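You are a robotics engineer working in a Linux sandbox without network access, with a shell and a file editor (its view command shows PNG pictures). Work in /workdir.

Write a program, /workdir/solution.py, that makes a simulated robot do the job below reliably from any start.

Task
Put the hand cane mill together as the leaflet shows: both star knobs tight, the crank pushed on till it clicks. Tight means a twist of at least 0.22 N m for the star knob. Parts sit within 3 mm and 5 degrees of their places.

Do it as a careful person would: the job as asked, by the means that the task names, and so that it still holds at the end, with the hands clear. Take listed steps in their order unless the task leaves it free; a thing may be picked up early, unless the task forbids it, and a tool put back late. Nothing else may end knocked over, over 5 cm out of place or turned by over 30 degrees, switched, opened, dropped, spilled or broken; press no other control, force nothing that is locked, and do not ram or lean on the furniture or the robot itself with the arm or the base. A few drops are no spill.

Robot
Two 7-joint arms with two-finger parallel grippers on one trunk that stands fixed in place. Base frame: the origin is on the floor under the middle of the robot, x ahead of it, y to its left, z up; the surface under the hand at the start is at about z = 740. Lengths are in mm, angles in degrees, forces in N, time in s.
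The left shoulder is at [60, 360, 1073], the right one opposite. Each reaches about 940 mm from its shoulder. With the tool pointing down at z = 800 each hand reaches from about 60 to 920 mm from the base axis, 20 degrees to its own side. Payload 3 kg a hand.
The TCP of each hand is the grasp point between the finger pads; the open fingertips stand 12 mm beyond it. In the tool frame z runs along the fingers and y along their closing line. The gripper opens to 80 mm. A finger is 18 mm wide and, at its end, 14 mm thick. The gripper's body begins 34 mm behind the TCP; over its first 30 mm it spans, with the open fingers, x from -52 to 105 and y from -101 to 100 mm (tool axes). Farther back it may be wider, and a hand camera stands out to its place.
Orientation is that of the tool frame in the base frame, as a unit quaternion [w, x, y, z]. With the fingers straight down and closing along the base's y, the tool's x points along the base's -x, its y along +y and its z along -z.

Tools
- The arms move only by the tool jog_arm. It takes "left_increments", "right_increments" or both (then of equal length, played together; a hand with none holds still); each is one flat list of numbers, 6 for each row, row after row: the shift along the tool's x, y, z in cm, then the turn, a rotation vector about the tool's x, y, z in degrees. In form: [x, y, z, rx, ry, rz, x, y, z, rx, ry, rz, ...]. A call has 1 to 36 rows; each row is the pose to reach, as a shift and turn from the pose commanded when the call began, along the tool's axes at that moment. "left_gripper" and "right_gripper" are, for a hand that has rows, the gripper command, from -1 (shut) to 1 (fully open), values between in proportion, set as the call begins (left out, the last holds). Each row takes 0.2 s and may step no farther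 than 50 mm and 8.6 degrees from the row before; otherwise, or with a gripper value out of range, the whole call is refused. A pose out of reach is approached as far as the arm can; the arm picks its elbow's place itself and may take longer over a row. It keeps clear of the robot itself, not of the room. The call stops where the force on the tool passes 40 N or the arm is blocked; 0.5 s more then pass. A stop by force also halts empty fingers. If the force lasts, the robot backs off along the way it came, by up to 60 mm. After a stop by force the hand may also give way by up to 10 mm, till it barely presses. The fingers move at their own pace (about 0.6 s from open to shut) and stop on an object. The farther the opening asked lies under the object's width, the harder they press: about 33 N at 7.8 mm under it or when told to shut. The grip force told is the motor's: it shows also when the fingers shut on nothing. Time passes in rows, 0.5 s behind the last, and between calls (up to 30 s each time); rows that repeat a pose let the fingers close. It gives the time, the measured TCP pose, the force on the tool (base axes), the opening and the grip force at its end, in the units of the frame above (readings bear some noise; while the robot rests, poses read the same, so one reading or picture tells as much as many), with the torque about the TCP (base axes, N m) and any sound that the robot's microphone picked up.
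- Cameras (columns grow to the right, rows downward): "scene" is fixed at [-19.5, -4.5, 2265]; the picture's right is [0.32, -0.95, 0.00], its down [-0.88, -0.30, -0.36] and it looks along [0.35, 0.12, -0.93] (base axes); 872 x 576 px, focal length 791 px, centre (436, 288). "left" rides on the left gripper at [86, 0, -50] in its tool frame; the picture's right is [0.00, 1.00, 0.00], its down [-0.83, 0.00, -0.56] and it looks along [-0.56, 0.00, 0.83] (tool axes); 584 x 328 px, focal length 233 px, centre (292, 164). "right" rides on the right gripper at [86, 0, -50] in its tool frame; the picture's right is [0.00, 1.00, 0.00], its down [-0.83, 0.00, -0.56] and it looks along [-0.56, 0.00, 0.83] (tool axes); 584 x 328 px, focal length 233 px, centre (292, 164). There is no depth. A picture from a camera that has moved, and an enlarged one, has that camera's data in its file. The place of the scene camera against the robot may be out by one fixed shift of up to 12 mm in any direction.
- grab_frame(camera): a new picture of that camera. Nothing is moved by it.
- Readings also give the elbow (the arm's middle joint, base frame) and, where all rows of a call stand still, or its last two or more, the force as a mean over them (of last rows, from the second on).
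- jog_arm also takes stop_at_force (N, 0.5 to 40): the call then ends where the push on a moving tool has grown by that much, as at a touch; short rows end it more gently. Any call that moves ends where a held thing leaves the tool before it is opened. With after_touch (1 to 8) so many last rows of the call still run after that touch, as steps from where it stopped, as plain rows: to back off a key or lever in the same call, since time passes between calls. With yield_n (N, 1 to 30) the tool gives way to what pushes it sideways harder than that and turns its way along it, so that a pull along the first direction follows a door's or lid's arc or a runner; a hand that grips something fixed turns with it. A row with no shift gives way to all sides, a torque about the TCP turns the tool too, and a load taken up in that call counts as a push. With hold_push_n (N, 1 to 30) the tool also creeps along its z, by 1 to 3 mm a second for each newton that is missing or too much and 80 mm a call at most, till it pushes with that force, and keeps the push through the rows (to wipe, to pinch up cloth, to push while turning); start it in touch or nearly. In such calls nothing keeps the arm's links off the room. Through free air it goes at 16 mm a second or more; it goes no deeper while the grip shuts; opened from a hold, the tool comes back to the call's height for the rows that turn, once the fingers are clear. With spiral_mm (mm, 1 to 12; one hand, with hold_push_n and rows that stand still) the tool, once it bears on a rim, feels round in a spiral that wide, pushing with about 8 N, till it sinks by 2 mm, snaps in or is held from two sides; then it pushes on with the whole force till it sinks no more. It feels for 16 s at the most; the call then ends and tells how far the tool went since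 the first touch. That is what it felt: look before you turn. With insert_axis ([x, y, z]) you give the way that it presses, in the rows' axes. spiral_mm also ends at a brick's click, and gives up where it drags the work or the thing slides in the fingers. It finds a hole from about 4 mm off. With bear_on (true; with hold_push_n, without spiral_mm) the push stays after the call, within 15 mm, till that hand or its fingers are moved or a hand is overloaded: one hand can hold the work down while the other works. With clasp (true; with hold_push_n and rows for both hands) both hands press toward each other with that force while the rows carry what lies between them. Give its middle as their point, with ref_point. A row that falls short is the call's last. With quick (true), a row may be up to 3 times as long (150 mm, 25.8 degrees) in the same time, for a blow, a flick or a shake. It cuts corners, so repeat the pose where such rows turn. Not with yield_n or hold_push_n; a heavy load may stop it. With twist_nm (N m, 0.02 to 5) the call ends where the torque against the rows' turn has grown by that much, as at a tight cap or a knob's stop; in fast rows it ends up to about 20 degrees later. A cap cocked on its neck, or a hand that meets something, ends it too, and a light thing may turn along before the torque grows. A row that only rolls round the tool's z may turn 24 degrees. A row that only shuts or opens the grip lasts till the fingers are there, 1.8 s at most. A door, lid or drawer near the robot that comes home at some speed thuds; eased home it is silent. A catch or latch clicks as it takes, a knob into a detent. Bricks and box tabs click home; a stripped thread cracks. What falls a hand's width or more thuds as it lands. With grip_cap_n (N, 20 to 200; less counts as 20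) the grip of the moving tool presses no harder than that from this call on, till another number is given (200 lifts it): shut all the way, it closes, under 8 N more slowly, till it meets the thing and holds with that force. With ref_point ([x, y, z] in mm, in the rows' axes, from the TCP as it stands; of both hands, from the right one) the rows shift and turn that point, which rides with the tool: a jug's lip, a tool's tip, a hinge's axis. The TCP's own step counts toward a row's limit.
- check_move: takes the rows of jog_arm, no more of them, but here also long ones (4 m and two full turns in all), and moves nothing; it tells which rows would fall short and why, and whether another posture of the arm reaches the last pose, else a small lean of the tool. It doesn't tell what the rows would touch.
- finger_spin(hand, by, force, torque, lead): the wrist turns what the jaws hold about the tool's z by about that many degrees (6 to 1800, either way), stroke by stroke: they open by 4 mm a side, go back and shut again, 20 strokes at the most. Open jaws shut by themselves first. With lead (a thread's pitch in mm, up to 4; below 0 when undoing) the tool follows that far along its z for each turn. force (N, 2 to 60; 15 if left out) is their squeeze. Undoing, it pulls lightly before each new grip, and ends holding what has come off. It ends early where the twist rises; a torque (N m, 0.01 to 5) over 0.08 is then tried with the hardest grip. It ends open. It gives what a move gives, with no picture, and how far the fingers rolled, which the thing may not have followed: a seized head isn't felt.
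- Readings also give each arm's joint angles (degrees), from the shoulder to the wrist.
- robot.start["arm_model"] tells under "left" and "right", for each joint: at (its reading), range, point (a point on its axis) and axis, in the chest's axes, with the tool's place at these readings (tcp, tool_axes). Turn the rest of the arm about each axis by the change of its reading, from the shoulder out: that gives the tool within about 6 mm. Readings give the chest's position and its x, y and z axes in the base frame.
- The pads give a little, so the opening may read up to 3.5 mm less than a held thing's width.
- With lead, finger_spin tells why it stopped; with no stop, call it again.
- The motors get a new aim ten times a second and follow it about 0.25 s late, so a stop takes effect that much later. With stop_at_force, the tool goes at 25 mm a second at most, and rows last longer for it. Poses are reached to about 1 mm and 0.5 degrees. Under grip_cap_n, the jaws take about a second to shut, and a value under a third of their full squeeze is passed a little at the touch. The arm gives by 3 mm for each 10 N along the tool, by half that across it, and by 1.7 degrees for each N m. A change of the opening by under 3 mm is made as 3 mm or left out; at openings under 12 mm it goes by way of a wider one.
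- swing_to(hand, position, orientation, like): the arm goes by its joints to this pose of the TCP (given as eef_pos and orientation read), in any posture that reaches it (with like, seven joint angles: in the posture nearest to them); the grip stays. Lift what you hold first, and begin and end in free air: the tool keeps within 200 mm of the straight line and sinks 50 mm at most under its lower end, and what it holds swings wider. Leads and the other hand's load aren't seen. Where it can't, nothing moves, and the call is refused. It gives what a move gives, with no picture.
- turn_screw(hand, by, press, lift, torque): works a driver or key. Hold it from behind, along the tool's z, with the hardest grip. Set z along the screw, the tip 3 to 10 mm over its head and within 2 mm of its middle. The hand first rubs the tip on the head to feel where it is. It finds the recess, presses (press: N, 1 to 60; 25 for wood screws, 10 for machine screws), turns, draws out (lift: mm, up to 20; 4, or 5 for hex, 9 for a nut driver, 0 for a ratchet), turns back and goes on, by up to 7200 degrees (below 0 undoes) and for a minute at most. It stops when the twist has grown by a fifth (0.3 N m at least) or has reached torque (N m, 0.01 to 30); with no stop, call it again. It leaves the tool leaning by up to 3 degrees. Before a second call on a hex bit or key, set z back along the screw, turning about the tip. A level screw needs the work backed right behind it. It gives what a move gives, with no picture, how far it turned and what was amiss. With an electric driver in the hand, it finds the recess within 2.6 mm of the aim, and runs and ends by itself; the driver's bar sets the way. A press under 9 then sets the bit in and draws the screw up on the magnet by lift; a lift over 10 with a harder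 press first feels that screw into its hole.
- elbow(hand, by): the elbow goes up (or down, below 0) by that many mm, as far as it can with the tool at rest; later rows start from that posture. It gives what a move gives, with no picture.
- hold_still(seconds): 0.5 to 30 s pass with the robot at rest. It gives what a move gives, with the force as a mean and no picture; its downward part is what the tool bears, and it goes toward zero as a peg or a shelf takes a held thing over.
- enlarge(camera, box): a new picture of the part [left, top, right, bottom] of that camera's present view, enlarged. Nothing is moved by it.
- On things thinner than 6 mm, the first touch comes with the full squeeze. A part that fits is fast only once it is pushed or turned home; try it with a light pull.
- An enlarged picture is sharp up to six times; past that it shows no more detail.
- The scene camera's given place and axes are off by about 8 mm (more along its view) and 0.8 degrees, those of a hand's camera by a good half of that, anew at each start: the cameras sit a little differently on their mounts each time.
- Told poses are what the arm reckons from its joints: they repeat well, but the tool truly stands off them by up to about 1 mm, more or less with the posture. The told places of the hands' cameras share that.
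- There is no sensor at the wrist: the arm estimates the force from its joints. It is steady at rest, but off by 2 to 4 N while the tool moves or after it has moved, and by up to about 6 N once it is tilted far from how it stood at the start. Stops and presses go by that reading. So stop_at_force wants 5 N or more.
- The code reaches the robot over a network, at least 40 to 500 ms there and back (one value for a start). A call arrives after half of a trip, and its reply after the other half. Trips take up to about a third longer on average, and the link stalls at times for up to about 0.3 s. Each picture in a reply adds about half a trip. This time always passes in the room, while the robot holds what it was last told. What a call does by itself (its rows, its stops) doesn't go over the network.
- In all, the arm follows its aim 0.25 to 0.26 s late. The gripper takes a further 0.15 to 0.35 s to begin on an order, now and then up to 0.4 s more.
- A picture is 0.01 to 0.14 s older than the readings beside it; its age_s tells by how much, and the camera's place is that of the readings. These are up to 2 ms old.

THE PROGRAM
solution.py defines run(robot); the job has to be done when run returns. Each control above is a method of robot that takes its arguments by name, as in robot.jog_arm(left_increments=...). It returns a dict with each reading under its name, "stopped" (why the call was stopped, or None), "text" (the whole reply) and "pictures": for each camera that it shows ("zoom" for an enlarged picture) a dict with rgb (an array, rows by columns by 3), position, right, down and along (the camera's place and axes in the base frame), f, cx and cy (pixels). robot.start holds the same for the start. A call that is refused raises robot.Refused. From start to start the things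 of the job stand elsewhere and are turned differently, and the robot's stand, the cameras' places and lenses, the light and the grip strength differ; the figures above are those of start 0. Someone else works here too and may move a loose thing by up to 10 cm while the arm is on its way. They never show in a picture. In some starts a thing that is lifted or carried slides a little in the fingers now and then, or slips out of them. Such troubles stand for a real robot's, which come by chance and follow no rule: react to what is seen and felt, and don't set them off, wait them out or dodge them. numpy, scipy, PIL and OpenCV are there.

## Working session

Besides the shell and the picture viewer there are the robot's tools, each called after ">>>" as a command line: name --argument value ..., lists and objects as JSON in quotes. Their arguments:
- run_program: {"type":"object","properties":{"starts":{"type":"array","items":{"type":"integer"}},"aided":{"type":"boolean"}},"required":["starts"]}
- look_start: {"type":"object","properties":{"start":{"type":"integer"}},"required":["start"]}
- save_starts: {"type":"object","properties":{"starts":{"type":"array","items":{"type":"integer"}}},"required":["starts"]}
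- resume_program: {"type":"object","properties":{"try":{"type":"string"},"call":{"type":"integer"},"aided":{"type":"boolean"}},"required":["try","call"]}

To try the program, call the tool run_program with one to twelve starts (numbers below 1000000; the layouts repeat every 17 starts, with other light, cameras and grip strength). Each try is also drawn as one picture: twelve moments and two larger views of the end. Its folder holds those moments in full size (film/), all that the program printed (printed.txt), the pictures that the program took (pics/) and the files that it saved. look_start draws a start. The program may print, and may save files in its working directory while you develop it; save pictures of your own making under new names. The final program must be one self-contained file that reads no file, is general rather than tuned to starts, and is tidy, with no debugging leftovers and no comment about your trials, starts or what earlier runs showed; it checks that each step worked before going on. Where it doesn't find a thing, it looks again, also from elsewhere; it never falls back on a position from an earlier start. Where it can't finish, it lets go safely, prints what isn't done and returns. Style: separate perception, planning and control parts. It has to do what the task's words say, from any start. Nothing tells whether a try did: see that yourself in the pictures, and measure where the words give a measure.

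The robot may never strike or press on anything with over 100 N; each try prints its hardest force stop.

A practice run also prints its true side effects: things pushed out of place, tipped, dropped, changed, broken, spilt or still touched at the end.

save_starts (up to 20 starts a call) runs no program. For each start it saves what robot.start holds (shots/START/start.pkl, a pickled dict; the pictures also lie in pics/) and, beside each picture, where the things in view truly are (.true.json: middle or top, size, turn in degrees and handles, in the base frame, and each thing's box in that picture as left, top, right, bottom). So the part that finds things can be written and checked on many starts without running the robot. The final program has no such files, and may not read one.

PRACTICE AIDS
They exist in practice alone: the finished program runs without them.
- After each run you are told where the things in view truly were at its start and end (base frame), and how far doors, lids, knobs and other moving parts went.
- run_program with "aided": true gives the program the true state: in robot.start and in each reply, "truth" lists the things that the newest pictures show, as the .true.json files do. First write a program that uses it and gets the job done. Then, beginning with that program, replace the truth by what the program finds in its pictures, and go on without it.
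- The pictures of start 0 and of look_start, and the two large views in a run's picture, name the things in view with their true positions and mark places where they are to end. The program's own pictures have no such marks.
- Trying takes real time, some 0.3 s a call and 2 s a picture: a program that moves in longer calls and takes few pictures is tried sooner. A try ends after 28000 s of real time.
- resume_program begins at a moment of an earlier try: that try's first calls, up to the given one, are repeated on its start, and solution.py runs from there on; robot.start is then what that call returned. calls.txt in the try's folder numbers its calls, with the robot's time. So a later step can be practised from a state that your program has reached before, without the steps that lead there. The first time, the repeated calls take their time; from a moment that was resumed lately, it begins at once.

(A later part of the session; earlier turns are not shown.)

View /workdir/view/a.jpg

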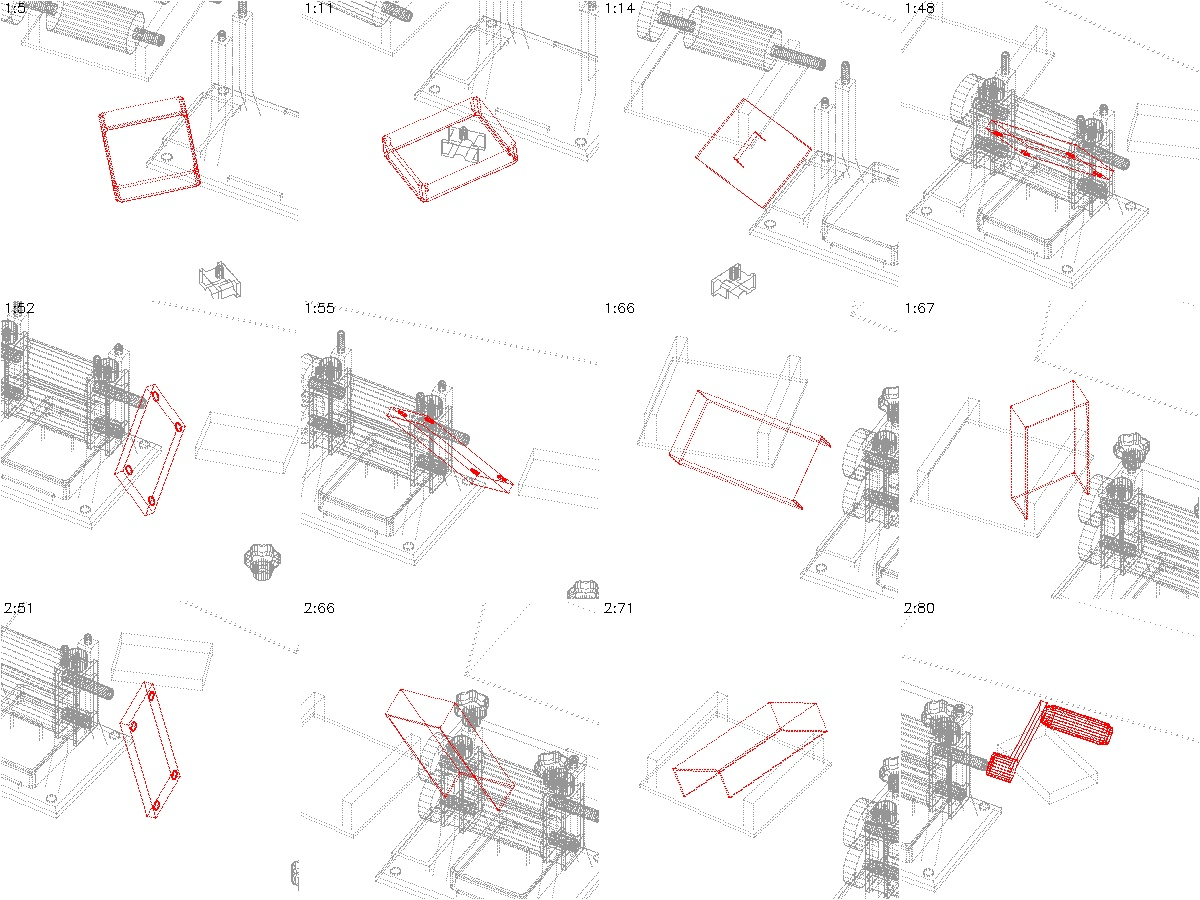

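```bash
cd /workdir && wc -l src/*.py && diff -r src dev/src_v9 | head -200
```

```text
   231 src/00_head.py
   215 src/10_shapes.py
   257 src/20_view.py
   208 src/30_search.py
   260 src/35_scene.py
   198 src/40_steps.py
   461 src/45_plan.py
   163 src/60_arm.py
   404 src/70_job.py
  2397 total
diff -r src/35_scene.py dev/src_v9/35_scene.py
254,255d253
<         if seen.kind in (SHORT_ROLLER, LONG_ROLLER):
<             seen.pose = seen.pose @ turn(y=np.degrees(np.arctan2(seen.pose[2, 0], seen.pose[2, 2])))
diff -r src/40_steps.py dev/src_v9/40_steps.py
111,116d110
< def rolled(width, points, rolls, play=0.0):
<     """Grips from every side about closing lines that are turned from a part's x axis about its y axis."""
<     return [replace(grip, pose=shift(*point) @ turn(y=roll) @ grip.pose)
<             for point in points for roll in rolls for grip in all_round(width, [(0, 0, 0)], [90, -90], play)]
< 
< 
126a121
>     across = all_round(23.5, itertools.product((-37, 37), [11.75], (0, 48)), [0, 180], 2)
128c123
<             + rolled(23.5, itertools.product((-37, 37), (0, -48), [11.75]), [90], 2))
---
>             + [replace(grip, pose=turn(x=90) @ grip.pose) for grip in across])
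181,197d175
< }
< 
< # Yet further grips, by an edge or an end, for a large part that has fallen against something.
< ROLLER_ENDS = (rolled(43.6, [(0, -30, 0), (0, 12, 0), (0, 36, 0)], (-30, 0, 30), 4)
<                + rolled(51, [(0, 87, 0)], (-30, 0, 30), 8) + rolled(11.6, [(0, -62, 0), (0, 62, 0)], (-30, 0, 30), 8))
< RESCUE_GRIPS = {
<     PAN: (all_round(2.5, [(-24, 53.75, 18), (24, 53.75, 18)], [0, 180], 3)
<           + all_round(2.5, [(41.75, -34, 18), (41.75, 34, 18)], [90, -90], 3)),
<     SIEVE: rolled(2.8, [(31, 0, 1.4), (0, 42, 1.4), (-30, 42, 1.4), (30, 42, 1.4)], [90], 2),
<     SHORT_ROLLER: ROLLER_ENDS,
<     LONG_ROLLER: ROLLER_ENDS,
<     BRIDGE: (rolled(10, [(0, 21, 5), (38, 21, 5), (60, 0, 5)], [90], 3)
<              + all_round(58, [(62, 0, 5), (45, 0, 5)], [0, 180], 8)),
<     COVER: (rolled(2, [(9, y, 142) for y in (-18, 0, 18)], [90], 3) + rolled(2, [(-14.8, 0, 7)], [0], 3)
<             + all_round(2, [(6, -35, 8), (6, 35, 8)], [0, 180], 6)),
<     CRANK: (rolled(14, [(30, -20, 0), (55, -20, 0)], [90], 2)
<             + rolled(23.4, [(88.7, -42, 0), (88.7, -80, 0), (0, -5, 0)], (0, 45, 90, 135), 5)),
diff -r src/45_plan.py dev/src_v9/45_plan.py
157c157,158
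<     return lean(tool) < 62 and HAND_BODY.bottom(tool) > TABLE + 3 and fingers_shape(opening).bottom(tool) > TABLE + 0.8
---
>     return (lean(tool) < 62 and abs(tool[2, 1]) < 0.3
>             and HAND_BODY.bottom(tool) > TABLE + 3 and fingers_shape(opening).bottom(tool) > TABLE + 0.8)
161,163c162,163
<     """The pose from which the hand comes to a grip: straight down or, onto a thin wall or with one
<     finger lower than the other, along its fingers."""
<     return tool @ shift(z=-distance) if grip.width < 3 or abs(tool[2, 1]) > 0.2 else shift(z=distance) @ tool
---
>     """The pose from which the hand comes to a grip: straight down or, onto a thin wall, along its fingers."""
>     return tool @ shift(z=-distance) if grip.width < 3 else shift(z=distance) @ tool
193,194c193
<     tool = pose @ grip.pose
<     return grip.play + lean(tool) / 8 + 8 * abs(tool[2, 1])
---
>     return grip.play + lean(pose @ grip.pose) / 8
218c217
<         if abs(tool[2, 1]) < 0.88 and lean(tool) < 62 + most:
---
>         if abs(tool[2, 1]) < 0.1 and lean(tool) < 62 + most:
413c412
<         grips = FITTING_GRIPS[kind] + MOVING_GRIPS[kind] + (RESCUE_GRIPS.get(kind, []) + rough_grips(thing)) * roughly
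---
>         grips = rough_grips(thing) if roughly else FITTING_GRIPS[kind] + MOVING_GRIPS[kind]
```

```bash
cd /workdir && cat src/40_steps.py src/45_plan.py
```

```text
# =============================================================================
# Planning
# =============================================================================


class Setback(Exception):
    """Something did not go as planned; the step may be tried again."""


class Mislaid(Setback):
    """A part is not where it was taken to be."""

    def __init__(self, thing, how):
        super().__init__(f"the {thing.kind.name} {how}")
        self.thing = thing


@dataclass(frozen=True, eq=False)
class Seat:
    """A part's place in the axes of its base, the offsets from it at which the hand stops to look
    on the way in, and how far the part may slide home by itself where the hand can't follow."""
    kind: Kind
    pose: np.ndarray
    stations: tuple
    slide: float = 0.0
    base: Kind = FRAME

    def entries(self, scene):
        """The poses in which the part can be put in."""
        pose = scene.fitted(self.base).pose @ self.pose
        return [pose, pose @ DOWN] if self.kind is CRANK else self.kind.twins(pose)

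    def homes(self, scene):
        """The poses in which the part may end: a knob stops at any angle, and the crank swings down."""
        pose = scene.fitted(self.base).pose @ self.pose
        if self.kind is CRANK:
            return [pose @ turn(y=90 + angle) for angle in sorted(range(-30, 31, 2), key=abs)]
        if self.kind.period < 180:
            return [pose @ turn(z=angle) for angle in range(0, int(self.kind.period), 4)]
        return [pose]


def lowered(kind, pose, heights, base=FRAME):
    return Seat(kind, pose, tuple((0, 0, height - pose[2, 3]) for height in heights), base=base)


def in_slots(kind, level, entry, slide):
    """On its way down a slot, a part uses the play to keep off the ends of the rollers."""
    return [Seat(kind, shift(0, side * UPRIGHT, level) @ turn(z=90),
                 ((0, 0, ABOVE_ALL - level), (0, 0, entry - level), (0, 0.6 * side * (kind is not BUFFER), -1)), slide)
            for side in SIDES]


def tucking(home, side):
    """The poses by which the cover goes into its pocket: a back corner dips in first, and its foot
    is kept against the rim while it is stood up. Each stage is a shift and a turn of that corner."""
    corner = shift(-16, 36 * side)
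    stages = [(3, -2.2, 13, -3, -9), (3, -2.2, 2.7, -3, -9), (-2.5, 2.5, 2.7, -3, -9), (-3, 2.2, 2.7, 0, -9),
              (-4, 1, 2.7, 0, -4.5), (-5, 0, 2, 0, 0), (0, 0, -1, 0, 0)]
    return [home @ corner @ screw([x, y * side, z, roll * side, pitch, 0]) @ inverse(corner)
            for x, y, z, roll, pitch in stages]


LOWER_AXIS, UPPER_AXIS = 72.0, 121.0
ABOVE_ALL = STUD_TOP + 22
THREAD_TOP = 172.6
PAN_SEAT = lowered(PAN, shift(z=PLATE) @ turn(z=90), (ABOVE_ALL, 24, PLATE - 1))
LEAFLET_STEPS = [
    [PAN_SEAT],
    [lowered(SIEVE, shift(z=PAN_LEDGE), (ABOVE_ALL, 30, PAN_LEDGE - 1), base=PAN)],
    in_slots(LOW_BLOCK, LOWER_AXIS - 18, POST_TOP + 4, 80),
    [lowered(SHORT_ROLLER, shift(z=LOWER_AXIS), (ABOVE_ALL + 20, LOWER_AXIS + 28, LOWER_AXIS - 1))],
    in_slots(TALL_BLOCK, LOWER_AXIS, POST_TOP + 4, 30),
    [lowered(LONG_ROLLER, shift(z=UPPER_AXIS), (ABOVE_ALL + 20, UPPER_AXIS + 28, UPPER_AXIS - 1))],
    in_slots(PINNED_BLOCK, UPPER_AXIS, POST_TOP + 4, 22),
    in_slots(BUFFER, UPPER_AXIS + 18, UPPER_AXIS + 35, 6),
    [lowered(BRIDGE, shift(z=POST_TOP) @ turn(z=90), (ABOVE_ALL, STUD_TOP + 4, POST_TOP - 1))],
    [lowered(KNOB, shift(side * STUD, side * UPRIGHT, POST_TOP + 10), (ABOVE_ALL, STUD_TOP + 4, THREAD_TOP - 1.5))
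     for side in SIDES],
    [Seat(COVER, shift(0, POCKET, PLATE) @ turn(z=-90), ((0, 8, 200), (0, 8, 40), (0, 0, 16)))],
    [Seat(CRANK, shift(0, 21 - LONG_SHAFT, UPPER_AXIS), ((0, -48, 0), (0, -26, 0), (0, -11, 0)))],
]


@dataclass(frozen=True, eq=False)
class Grip:
    """The tool's pose in a part's axes, the width between the pads, and by how much that may turn out otherwise."""
    pose: np.ndarray
    width: float
    play: float = 0.0


def from_above(width, point, headings, offsets=(0,)):
    return [Grip(shift(*point) @ turn(z=angle) @ DOWN @ shift(x=offset), width)
            for angle in headings for offset in offsets]


def about_pads(pads, angle, tilt):
    """The tool's pose with the middle of its pads at a point, at some heading and tilt about the closing line."""
    return shift(*pads) @ turn(z=angle) @ DOWN @ turn(y=tilt) @ shift(z=-5)


def all_round(width, points, headings, play=0.0):
    """Grips from every side about a closing line."""
    return [Grip(about_pads(point, angle, tilt), width, play)
            for point, angle, tilt in itertools.product(points, headings, range(-180, 180, 6))]


def rolled(width, points, rolls, play=0.0):
    """Grips from every side about closing lines that are turned from a part's x axis about its y axis."""
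    return [replace(grip, pose=shift(*point) @ turn(y=roll) @ grip.pose)
            for point in points for roll in rolls for grip in all_round(width, [(0, 0, 0)], [90, -90], play)]


def block_moving_grips(height):
    deep, shallow = (6.8, height - 6.8), (height - 0.5,)
    return (all_round(25, itertools.product([0], (-9, 0, 9), deep), [90])
            + all_round(38, itertools.product((-10, 10), [0], deep), [0], 1)
            + all_round(25, itertools.product([0], (-15, 15), shallow), [90], 3)
            + all_round(38, itertools.product((-15, -6, 6, 15), [0], shallow), [0], 3))


def pan_moving_grips():
    """By a wall or, where it stands on its side, from its bottom to its rim."""
    return (all_round(2.5, [(0, 53.75, 22)], [0, 180]) + all_round(2.5, [(41.75, 0, 17)], [90, -90])
            + rolled(23.5, itertools.product((-37, 37), (0, -48), [11.75]), [90], 2))


def roller_moving_grips():
    return all_round(43.6, [(0, 12, 0)], [90, -90]) + all_round(43.6, [(0, -14, 0), (0, 34, 0)], [90, -90], 8)


def rough_grips(thing):
    """Grips at any heading over a small part's middle; the part may turn as the fingers shut."""
    corners = apply(thing.pose, thing.kind.shape.corners)
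    pads = (*thing.middle[:2], corners[:, 2].max() - 6.5)
    tools = [about_pads(pads, angle, tilt) for angle in range(0, 360, 15) for tilt in range(-45, 46, 15)]
    grips = [Grip(inverse(thing.pose) @ tool, 2 * abs((corners - pads) @ tool[:3, 1]).max(), ROUGH) for tool in tools]
    return [grip for grip in grips if grip.width < 72]


ROUGH = 30.0

# The grips with which a part can be put into its seat.
FITTING_GRIPS = {
    PAN: from_above(2.5, (0, 53.75, 26.5), [0, 180]),
    SIEVE: from_above(4.8, (0, 0, 17.5), [0], (4.3, 2, 6.6)),
    LOW_BLOCK: from_above(25, (0, 0, 20.8), [90], (-10, 10)),
    TALL_BLOCK: from_above(25, (0, 0, 50), [90], (-10, 10)),
    PINNED_BLOCK: from_above(25, (0, 0, 20.8), [90], (-8, 8)),
    SHORT_ROLLER: from_above(43.6, (0, 4, 3), [-90]),
    LONG_ROLLER: from_above(43.6, (0, 4, 3), [-90]),
    BUFFER: from_above(22, (0, 0, 18), [0]),
    BRIDGE: from_above(58, (0, 0, 13.5), [0]),
    KNOB: from_above(32.5, (0, 0, 24), [90]),
    COVER: from_above(72, (-7, 0, 145), [0]),
    CRANK: [Grip(shift(y=-20) @ turn(x=roll) @ about_pads((radius, 0, 2), 0, tilt), 7)
            for roll in (0, 180) for radius, tilt in ((41, 29), (49, 22), (58, 15))],
}

# Further grips, with which a part can be moved to a better place on the table.
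MOVING_GRIPS = {
    PAN: pan_moving_grips(),
    SIEVE: all_round(4.8, [(0, 0, 14)], [0]) + all_round(76.4, itertools.product([0], (-40, -20, 20, 40), [1.4]), [90]),
    LOW_BLOCK: block_moving_grips(17.8),
    TALL_BLOCK: block_moving_grips(49),
    PINNED_BLOCK: block_moving_grips(17.8) + all_round(8, [(0, 0, 27)], range(0, 180, 30), 4),
    SHORT_ROLLER: roller_moving_grips(),
    LONG_ROLLER: roller_moving_grips(),
    BUFFER: all_round(22, [(0, 0, 11)], [0]),
    BRIDGE: (all_round(58, [(0, 0, 10.5)], [0])
             + all_round(58, itertools.product((-45, -22, 22, 45), [0], [10.5]), [0], 8)),
    KNOB: all_round(32.5, [(0, 0, 20)], [90]) + all_round(36, [(0, 0, 17), (0, 0, 21)], [0], 3),
    COVER: (all_round(72, itertools.product([0], [0], (133, 10, 72)), [0, 180])
            + all_round(32, itertools.product([0], (-30, 30), (133, 10, 72)), [90, -90], 2)
            + all_round(2, itertools.product([9], (-35, 35), (110, 25, 72)), [0, 180], 6)),
    CRANK: (all_round(7, [(50, -20, 0)], [0, 180]) + all_round(7, [(28, -20, 0)], [0, 180], 2)
            + all_round(23.4, [(88.7, -42, 0), (0, -5, 0)], [90, -90], 3)),
}

# Yet further grips, by an edge or an end, for a large part that has fallen against something.
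ROLLER_ENDS = (rolled(43.6, [(0, -30, 0), (0, 12, 0), (0, 36, 0)], (-30, 0, 30), 4)
               + rolled(51, [(0, 87, 0)], (-30, 0, 30), 8) + rolled(11.6, [(0, -62, 0), (0, 62, 0)], (-30, 0, 30), 8))
RESCUE_GRIPS = {
    PAN: (all_round(2.5, [(-24, 53.75, 18), (24, 53.75, 18)], [0, 180], 3)
          + all_round(2.5, [(41.75, -34, 18), (41.75, 34, 18)], [90, -90], 3)),
    SIEVE: rolled(2.8, [(31, 0, 1.4), (0, 42, 1.4), (-30, 42, 1.4), (30, 42, 1.4)], [90], 2),
    SHORT_ROLLER: ROLLER_ENDS,
    LONG_ROLLER: ROLLER_ENDS,
    BRIDGE: (rolled(10, [(0, 21, 5), (38, 21, 5), (60, 0, 5)], [90], 3)
             + all_round(58, [(62, 0, 5), (45, 0, 5)], [0, 180], 8)),
    COVER: (rolled(2, [(9, y, 142) for y in (-18, 0, 18)], [90], 3) + rolled(2, [(-14.8, 0, 7)], [0], 3)
            + all_round(2, [(6, -35, 8), (6, 35, 8)], [0, 180], 6)),
    CRANK: (rolled(14, [(30, -20, 0), (55, -20, 0)], [90], 2)
            + rolled(23.4, [(88.7, -42, 0), (88.7, -80, 0), (0, -5, 0)], (0, 45, 90, 135), 5)),
}


WRIST = shift(z=-207)


class Linkage:
    """The joints of one arm."""

    def __init__(self, start, hand):
        model = start["arm_model"][hand]
        chest = pose_from_axes(start["chest position"], start["chest axes"])
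        self.zero = np.array(model["at"])
        self.low, self.high = np.transpose(model["range"])
        self.least, self.most = self.low + (6, 6, 6, 27, 6, 6, 6), self.high - 6
        self.points = apply(chest, model["point"])
        self.axes = unit(np.array(model["axis"]) @ chest[:3, :3].T)
        self.tool = chest @ pose_from_axes(model["tcp"], model["tool_axes"])
        self.shoulder = self.points[0]
        self.side = np.sign(self.shoulder[1])

    def forward(self, joints):
        """The tool's pose, and a point on each joint's axis and its direction."""
        pose, points, axes = np.eye(4), [], []
        for point, axis, angle in zip(self.points, self.axes, joints - self.zero):
            points.append(apply(pose, point))
            axes.append(pose[:3, :3] @ axis)
            joint = turn(*axis * angle)
            joint[:3, 3] = point - apply(joint, point)
            pose = pose @ joint
        return pose @ self.tool, np.array(points), np.array(axes)

    def bearing(self, pose):
        """Direction and distance of a pose from the shoulder, seen from above."""
        x, y, _ = pose[:3, 3] - self.shoulder
        return np.degrees(np.arctan2(y, x)), np.hypot(x, y)

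    def stretch(self, tool):
        return np.linalg.norm((tool @ WRIST)[:3, 3] - self.shoulder)

    def is_cramped(self, tool):
        """Whether the hand is too near its own shoulder, or it or the wrist too near the other one."""
        mirrored = np.diag([1, -1, 1, 1]) @ tool
        return self.bearing(tool)[1] < 220 or min(self.bearing(mirrored)[1], self.bearing(mirrored @ WRIST)[1]) < 270

    def strain(self, goal):
        """The cost of a pose for the arm: high near the ends of its joints, infinite out of reach or at the trunk."""
        joints = self.posture(goal)
        if joints is None or self.is_cramped(goal):
            return np.inf
        shares = (2 * joints - self.low - self.high) / (self.high - self.low)
        return 10 * (shares ** 10).sum() + 20 * shares[2] ** 2

    def posture(self, goal):
        """Joint angles, with the elbow up, that bring the tool to a pose; None if there are none."""
        if self.stretch(goal) > 810:
            return None
        joints = np.array([self.bearing(goal)[0] * self.axes[0, 2], 15, 0, 110, 0, 55, 0])
        roll = heading(inverse(self.forward(joints)[0]) @ goal) * np.sign(self.axes[6] @ self.tool[:3, 2])
        middle = (self.low[6] + self.high[6]) / 2
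        joints[6] = (roll - middle + 180) % 360 - 180 + middle
        freedom = np.array([1, 1, 0.3, 1, 1, 1, 1])
        for _ in range(25):
            joints = np.clip(joints, self.least, self.most)
            tool, points, axes = self.forward(joints)
            rotation = cv2.Rodrigues(goal[:3, :3] @ tool[:3, :3].T)[0].ravel()
            error = np.r_[(goal[:3, 3] - tool[:3, 3]) / 300, rotation]
            if np.linalg.norm(error) < 0.005:
                return joints
            jacobian = np.vstack([np.cross(axes, tool[:3, 3] - points).T / 300, axes.T]) * freedom
            step = freedom * (jacobian.T @ np.linalg.solve(jacobian @ jacobian.T + 1e-3 * np.eye(6), error))
            joints = joints + np.degrees(step / max(1, abs(step).max() / 0.5))
        return None

    def solid(self, joints):
        """A generous shape of the arm."""
        points = self.forward(joints)[1][[0, 3, 5, 6]]
        links = zip([self.shoulder - (0, 0, 330), *points], points)
        return Shape([Piece(np.vstack([a + 115 * BALL, b + 115 * BALL])) for a, b in links]), np.eye(4)

    def wrist_room(self, tool, solids):
        """The least gap between the wrist or the forearm and the table or some solids."""
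        _, points, axes = self.forward(self.posture(tool))
        wrist, forearm = points[5], points[3] - points[5]
        balls = wrist + np.array([70 * axes[5], -70 * axes[5], *np.outer((0, 0.2, 0.4), forearm)])
        gaps = [shape.cloud.query(apply(inverse(pose), balls))[0].min() for shape, pose in solids]
        return min([balls[:, 2].min() - TABLE, *gaps]) - 58

    def within_reach(self, pose):
        """A pose, drawn towards the shoulder as far as the stretched arm needs."""
        inward = unit((self.shoulder - pose[:3, 3]) * (1, 1, 0))
        drawn = (shift(*inward * length) @ pose for length in range(0, 200, 5))
        return next((near for near in drawn
                     if self.stretch(near) < 740 or self.posture(shift(*-5 * inward) @ near) is not None), pose)

    def aloft(self, pose):
        """A pose with the tool straight down, high over a given one and near enough to swing freely."""
        angle, distance = self.bearing(pose)
        angle = self.side * max(self.side * angle, -55)
        place = apply(shift(*self.shoulder[:2]) @ turn(z=angle), (np.clip(distance, 330, 560), 0, TABLE + 340))
        poses = {spin: shift(*place) @ turn(z=heading(pose @ turn(z=90)) - 90 + spin) @ DOWN for spin in (0, -40, 40)}
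        return poses[min(poses, key=lambda spin: self.strain(poses[spin]) + abs(spin) / 20)]

    def way_across(self, joints, start, goal):
        """Poses from start to goal on an arc about the shoulder, turning the way that the wrist can."""
        final = self.posture(goal)
        if final is None:
< truncated lines 305-381 >
...dth + spare, 13, 80)) for spare in (14, 7)]


def lets_by(kind, pose, grip):
    """Whether the open hand can come to a grip without touching the part itself."""
    hand, tool = hand_shape(openings(grip)[0]), pose @ grip.pose
    return all(room(hand, stand_off(tool, grip, distance), [(kind.shape, pose)], 2) > 0.5 for distance in (0, 20, 45))


def awkwardness(pose, grip):
    tool = pose @ grip.pose
    return grip.play + lean(tool) / 8 + 8 * abs(tool[2, 1])


def as_it_lies(kind, pose):
    return kind.shape.grounded(shift(*-pose[:3, 3]) @ pose)


def nearest_rest(thing):
    twins = thing.kind.twins(thing.pose)
    return max(thing.kind.rests, key=lambda rest: max(twin[2, :3] @ rest[2, :3] for twin in twins))


def more_upright(thing):
    """The resting poses in which a thing is clearly more upright than it is now."""
    uprightness = max(twin[2, 2] for twin in thing.kind.twins(thing.pose))
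    return [rest for rest in thing.kind.rests if rest[2, 2] > uprightness + (0.01 if uprightness > 0.7 else 0.5)]


def landings(kind, rest, grip):
    """The poses at the table's origin in which a hand with this grip can let go of a part so that it
    settles as in a resting pose, each with the angle by which it has to tip for that."""
    found, most = [], 45 if kind is SIEVE else 18
    for twin in kind.twins(rest):
        tool = twin @ grip.pose
        if abs(tool[2, 1]) < 0.88 and lean(tool) < 62 + most:
            for slant in sorted(range(-most, most + 1, 3), key=abs):
                pose = shift(z=TABLE) @ kind.shape.grounded(tool @ turn(y=slant) @ inverse(grip.pose))
                if workable(pose @ grip.pose, openings(grip)[0]):
                    found.append((pose, abs(slant)))
                    break
    return found


@dataclass
class Hold:
    """A way for the hand to be at a part: the part's pose, the opening of the free fingers, and the cost."""
    pose: np.ndarray
    opening: float
    cost: float


@dataclass
class Transfer:
    """Which hand takes a thing how, and where it lets go: in a seat, or else on the table."""
    thing: Thing
    hand: str
    grip: Grip
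    take: Hold
    leave: Hold
    seat: Seat = None

    @property
    def cost(self):
        return self.take.cost + self.leave.cost


def cheapest(options):
    possible = [option for option in options if option and np.isfinite(option.cost)]
    return min(possible, key=lambda option: option.cost, default=None)


class Planner:
    """Chooses hands, grips and places from what is known of the scene."""

    def __init__(self, scene, linkages):
        self.scene = scene
        self.linkages = linkages
        self.tried = []

    def strain(self, hand, tool, lift=HOVER):
        linkage = self.linkages[hand]
        return sum(linkage.strain(shift(z=height) @ tool) for height in (0, lift))

    def staleness(self, hand, tool):
        """The cost of reaching again for a place from which no part has come away for good."""
        count = sum(other == hand and in_place(tool, [earlier]) for other, earlier in self.tried[-12:])
        return 2 * count if count < 5 else np.inf

    def vantages(self, hand, thing):
        """Up to three poses on different sides from which a hand's camera shows most of a thing, the best first."""
        linkage, solids, rated = self.linkages[hand], self.scene.solids(thing), []
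        facing = shift(*thing.middle) @ turn(z=linkage.bearing(thing.pose)[0])
        tall_part_astray = self.scene.missing([COVER, PAN]) or thing.doubtful and thing.kind in (COVER, PAN)
        floor = TABLE + (155 if tall_part_astray else 12)
        for angle in range(0, 360, 30):
            for slant, height in itertools.product((0, 25, 45), (110, 170, 230)):
                tool = facing @ turn(y=-slant) @ turn(z=angle) @ shift(56 - 0.6 * height, 0, height) @ DOWN
                if (np.isfinite(strain := self.strain(hand, tool)) and linkage.wrist_room(tool, solids) > 20
                        and HAND_BODY.bottom(tool) > TABLE + 40 and hand_shape(80).bottom(tool) > floor
                        and room(hand_shape(80), tool, self.scene.solids() + self.scene.strangers, 22) >= 22):
                    effort = strain / 100 + height / 2000 + slant / 100
                    rated.append((share_in_sight(apply(tool, (86, 0, -50)), thing, solids) - effort, tool))
                    break
        chosen = []
        for _, tool in sorted(rated, key=lambda entry: -entry[0]):
            if all(apart(tool, other)[1] > 80 for other in chosen):
                chosen.append(tool)
        return chosen[:3]

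    def table_hold(self, hand, poses, grip, solids):
        """The best way to take a grip on a part, or let go of it, at one of some poses."""
        wide, narrow = openings(grip)
        options = []
        for pose in poses:
            tool = pose @ grip.pose
            if (workable(tool, wide) and np.isfinite(strain := self.strain(hand, tool))
                    and self.linkages[hand].wrist_room(tool, solids) > 3):
                cost, opening = crowding(wide, tool, grip, solids), wide
                if cost > 4:
                    cost, opening = min((cost, wide), (crowding(narrow, tool, grip, solids) + 2, narrow))
                doubt = 12 - room(hand_shape(wide), tool, self.scene.strangers)
                cost += strain + doubt / 3 + awkwardness(pose, grip) + self.staleness(hand, tool)
                options.append(Hold(pose, opening, cost))
        return cheapest(options)

    def is_open(self, seat, solids):
        """Whether none of the loose things among some solids lies in a seat or on the way into it."""
        loose = [thing.solid for thing in self.scene.things
                 if thing.loose and any(thing.pose is pose for _, pose in solids)]
        base = self.scene.fitted(seat.base).pose
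        way = np.linspace(seat.stations[0], (0, 0, 0), 10)
        return all(room(seat.kind.shape, base @ shift(*offset) @ seat.pose, loose, 0) > -1 for offset in way)

    def seat_hold(self, hand, seat, grip, solids):
        """The best way to let go of a part in its seat, or as near over it as the hand can get."""
        opening = openings(grip)[1]
        options = []
        for pose in seat.entries(self.scene) * self.is_open(seat, solids):
            tool = pose @ grip.pose
            if lean(tool) < 45 and np.isfinite(strain := self.strain(hand, tool, seat.stations[0][2])):
                options.append(Hold(pose, opening, strain + release_height(seat, tool, opening, solids) / 10))
        return cheapest(options)

    def fitters(self, thing, seat, solids):
        """The hands that can bring a part into a seat, if possible with the side up that is up now."""
        grips = FITTING_GRIPS[thing.kind]
        grips = [grip for grip in grips if lean(thing.pose @ grip.pose) < 45] or grips
        return [hand for hand in self.linkages if any(self.seat_hold(hand, seat, grip, solids) for grip in grips)]

    def fitting(self, thing, seat, solids):
        """The best way to bring a part from the table to a seat with one grip."""
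        options = []
        for hand, grip in itertools.product(self.linkages, FITTING_GRIPS[thing.kind]):
            take = self.table_hold(hand, thing.kind.twins(thing.pose), grip, solids)
            leave = take and self.seat_hold(hand, seat, grip, solids)
            options.append(leave and Transfer(thing, hand, grip, take, leave, seat))
        return cheapest(options)

    def free_spots(self, thing, hands, most=8):
        """Open places on the table within easy reach of some hands."""
        spots = np.array(list(itertools.product(range(300, 800, 30), range(-600, 630, 30), [TABLE])))
        usable = self.scene.table.clearance(spots) < -max(110, 40 + thing.kind.shape.radius)
        for hand in hands:
            usable &= abs(np.linalg.norm((spots - self.linkages[hand].shoulder)[:, :2], axis=1) - 560) < 170
        spots = spots[usable]
        taken = np.vstack([apply(pose, shape.wires[::3]) for shape, pose in self.scene.solids() + self.scene.strangers])
        free = np.minimum(cKDTree(taken[:, :2]).query(spots[:, :2])[0], 125 + thing.kind.shape.radius / 2)
        merit = free - 0.05 * np.linalg.norm(spots - thing.middle, axis=1)
        return spots[np.argsort(-merit)[:most]]

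    def takes(self, thing, rest, grips, solids, most=6):
        """The best few ways for any hand to take a thing so that it can be left in a resting pose."""
        kind, poses = thing.kind, thing.kind.twins(thing.pose)
        prospects, found = [], []
        for grip in grips:
            usable = [pose for pose in poses if workable(pose @ grip.pose, openings(grip)[0])]
            if usable and (slants := [slant for _, slant in landings(kind, rest, grip)]):
                prospects.append((min(slants) / 3, min(awkwardness(pose, grip) for pose in usable), grip, usable))
        for tipping, effort, grip, usable in sorted(prospects, key=lambda entry: sum(entry[:2])):
            if len(found) >= most and tipping + effort + 3 > found[0][0]:
                break
            if any(lets_by(kind, landing, grip) for landing, _ in landings(kind, rest, grip)):
                usable = [pose for pose in usable if lets_by(kind, pose, grip)]
                for hand in self.linkages:
                    if hold := self.table_hold(hand, usable, grip, solids):
                        found.append((hold.cost + tipping, hold, hand, grip))
                found.sort(key=lambda entry: entry[0])
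        return [entry[1:] for entry in found[:most]]

    def leaves(self, thing, rest, hands, grip):
        """Ways for the first of some hands to leave a part in the open, where all of them reach it,
        each with the pose in which it comes to rest there."""
        kind, solids = thing.kind, self.scene.solids(thing)
        ways = [(landing, slant) for landing, slant in landings(kind, rest, grip) if lets_by(kind, landing, grip)]
        for spot in self.free_spots(thing, hands):
            options = []
            for angle, (landing, slant) in itertools.product(range(0, 360, 30), ways):
                place = shift(*spot[:2]) @ turn(z=angle) @ shift(*-apply(rest, kind.shape.middle)[:2])
                if room(kind.shape, place @ landing, solids, 20) >= 20:
                    if leave := self.table_hold(hands[0], [place @ landing], grip, solids):
                        leave.cost += slant / 3
                        options.append((leave, place @ shift(z=TABLE) @ rest))
            yield from sorted(options, key=lambda option: option[0].cost)[:6]

    def shifts(self, thing, rest, grips, fitters):
        """Ways to move a part into the open, each with the pose in which it comes to rest there."""
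        for take, hand, grip in self.takes(thing, rest, grips, self.scene.solids(thing)):
            for leave, settled in self.leaves(thing, rest, [hand] if hand in fitters else [hand, *fitters[:1]], grip):
                yield Transfer(thing, hand, grip, take, leave), settled

    def refuge(self, transfer):
        """Where to put down a part that did not get to its goal: where it came from, or else in the open."""
        thing, hand, grip, origin = transfer.thing, transfer.hand, transfer.grip, transfer.take.pose
        hold = self.table_hold(hand, [origin], grip, self.scene.solids(thing))
        hold = hold or next(self.leaves(thing, as_it_lies(thing.kind, origin), [hand], grip), [transfer.take])[0]
        self.tried.append((hand, hold.pose @ grip.pose))
        return hold

    def is_handy(self, thing, seat, solids):
        """Whether a part lies so that it is easy to fit, or else to set more upright."""
        kind = thing.kind
        if transfer := self.fitting(thing, seat, solids):
            return transfer.take.cost < 8
        return any(self.takes(thing, rest, MOVING_GRIPS[kind], solids, 1) for rest in more_upright(thing))

    def moving(self, thing, seat=None, roughly=False):
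        """A way to put a part down in the open; if a seat is given, so that it is nearer to being fitted."""
        kind, solids = thing.kind, self.scene.solids(thing)
        fitters = self.fitters(thing, seat, solids) if seat else []
        grips = FITTING_GRIPS[kind] + MOVING_GRIPS[kind] + (RESCUE_GRIPS.get(kind, []) + rough_grips(thing)) * roughly
        same = as_it_lies(kind, thing.pose) if roughly else nearest_rest(thing)
        if not seat:
            return next(self.shifts(thing, same, grips, fitters), [None])[0]
        for rest in [same] if roughly else [*more_upright(thing), same]:
            first = None
            for transfer, settled in itertools.islice(self.shifts(thing, rest, grips, fitters), 30 * bool(fitters)):
                if self.is_handy(Thing(kind, settled), seat, solids):
                    return transfer
                first = first or transfer
            if first and rest is not same:
                return first
        return None

    def clearing(self, thing, seat):
        """A way to move the loose part that is most in the hand's way, at a thing or at its seat."""
        seat_free = self.fitters(thing, seat, self.scene.solids(thing))
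        fixed = [other.solid for other in self.scene.things if not other.loose]
        if not seat_free and not self.fitters(thing, seat, fixed):
            raise Setback(f"no hand can get at the place of the {thing.kind.name}")
        place = thing.middle if seat_free else seat.entries(self.scene)[0][:3, 3]

        def distance(other):
            return np.linalg.norm((apply(other.pose, other.kind.shape.wires) - place)[:, :2], axis=1).min()

        others = [other for other in self.scene.things if other.loose and other is not thing and distance(other) < 125]
        others.sort(key=lambda other: distance(other) / (other.middle[2] - TABLE))
        ways = (self.moving(other, roughly=roughly) for roughly in (False, True) for other in others)
        return next(filter(None, ways), None)

    def next_transfer(self, seats):
        """What to do next towards filling some seats of one kind."""
        things = self.scene.loose(seats[0].kind)
        if not things:
            raise Setback(f"no {seats[0].kind.name} is to be seen")
        direct = {(thing, seat): self.fitting(thing, seat, self.scene.solids(thing))
                  for thing in things for seat in seats}

        def cost(pair):
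            return direct[pair].cost if direct[pair] else 50

        pairings = [list(zip(some, order))
                    for some in itertools.permutations(things) for order in itertools.permutations(seats)]
        pair = min(min(pairings, key=lambda pairing: sum(map(cost, pairing))), key=cost)
        transfer = direct[pair] or self.moving(*pair) or self.clearing(*pair) or self.moving(*pair, roughly=True)
        if not transfer:
            raise Mislaid(pair[0], "lies where no hand can get at it")
        self.tried.append((transfer.hand, transfer.take.pose @ transfer.grip.pose))
        return transfer
```

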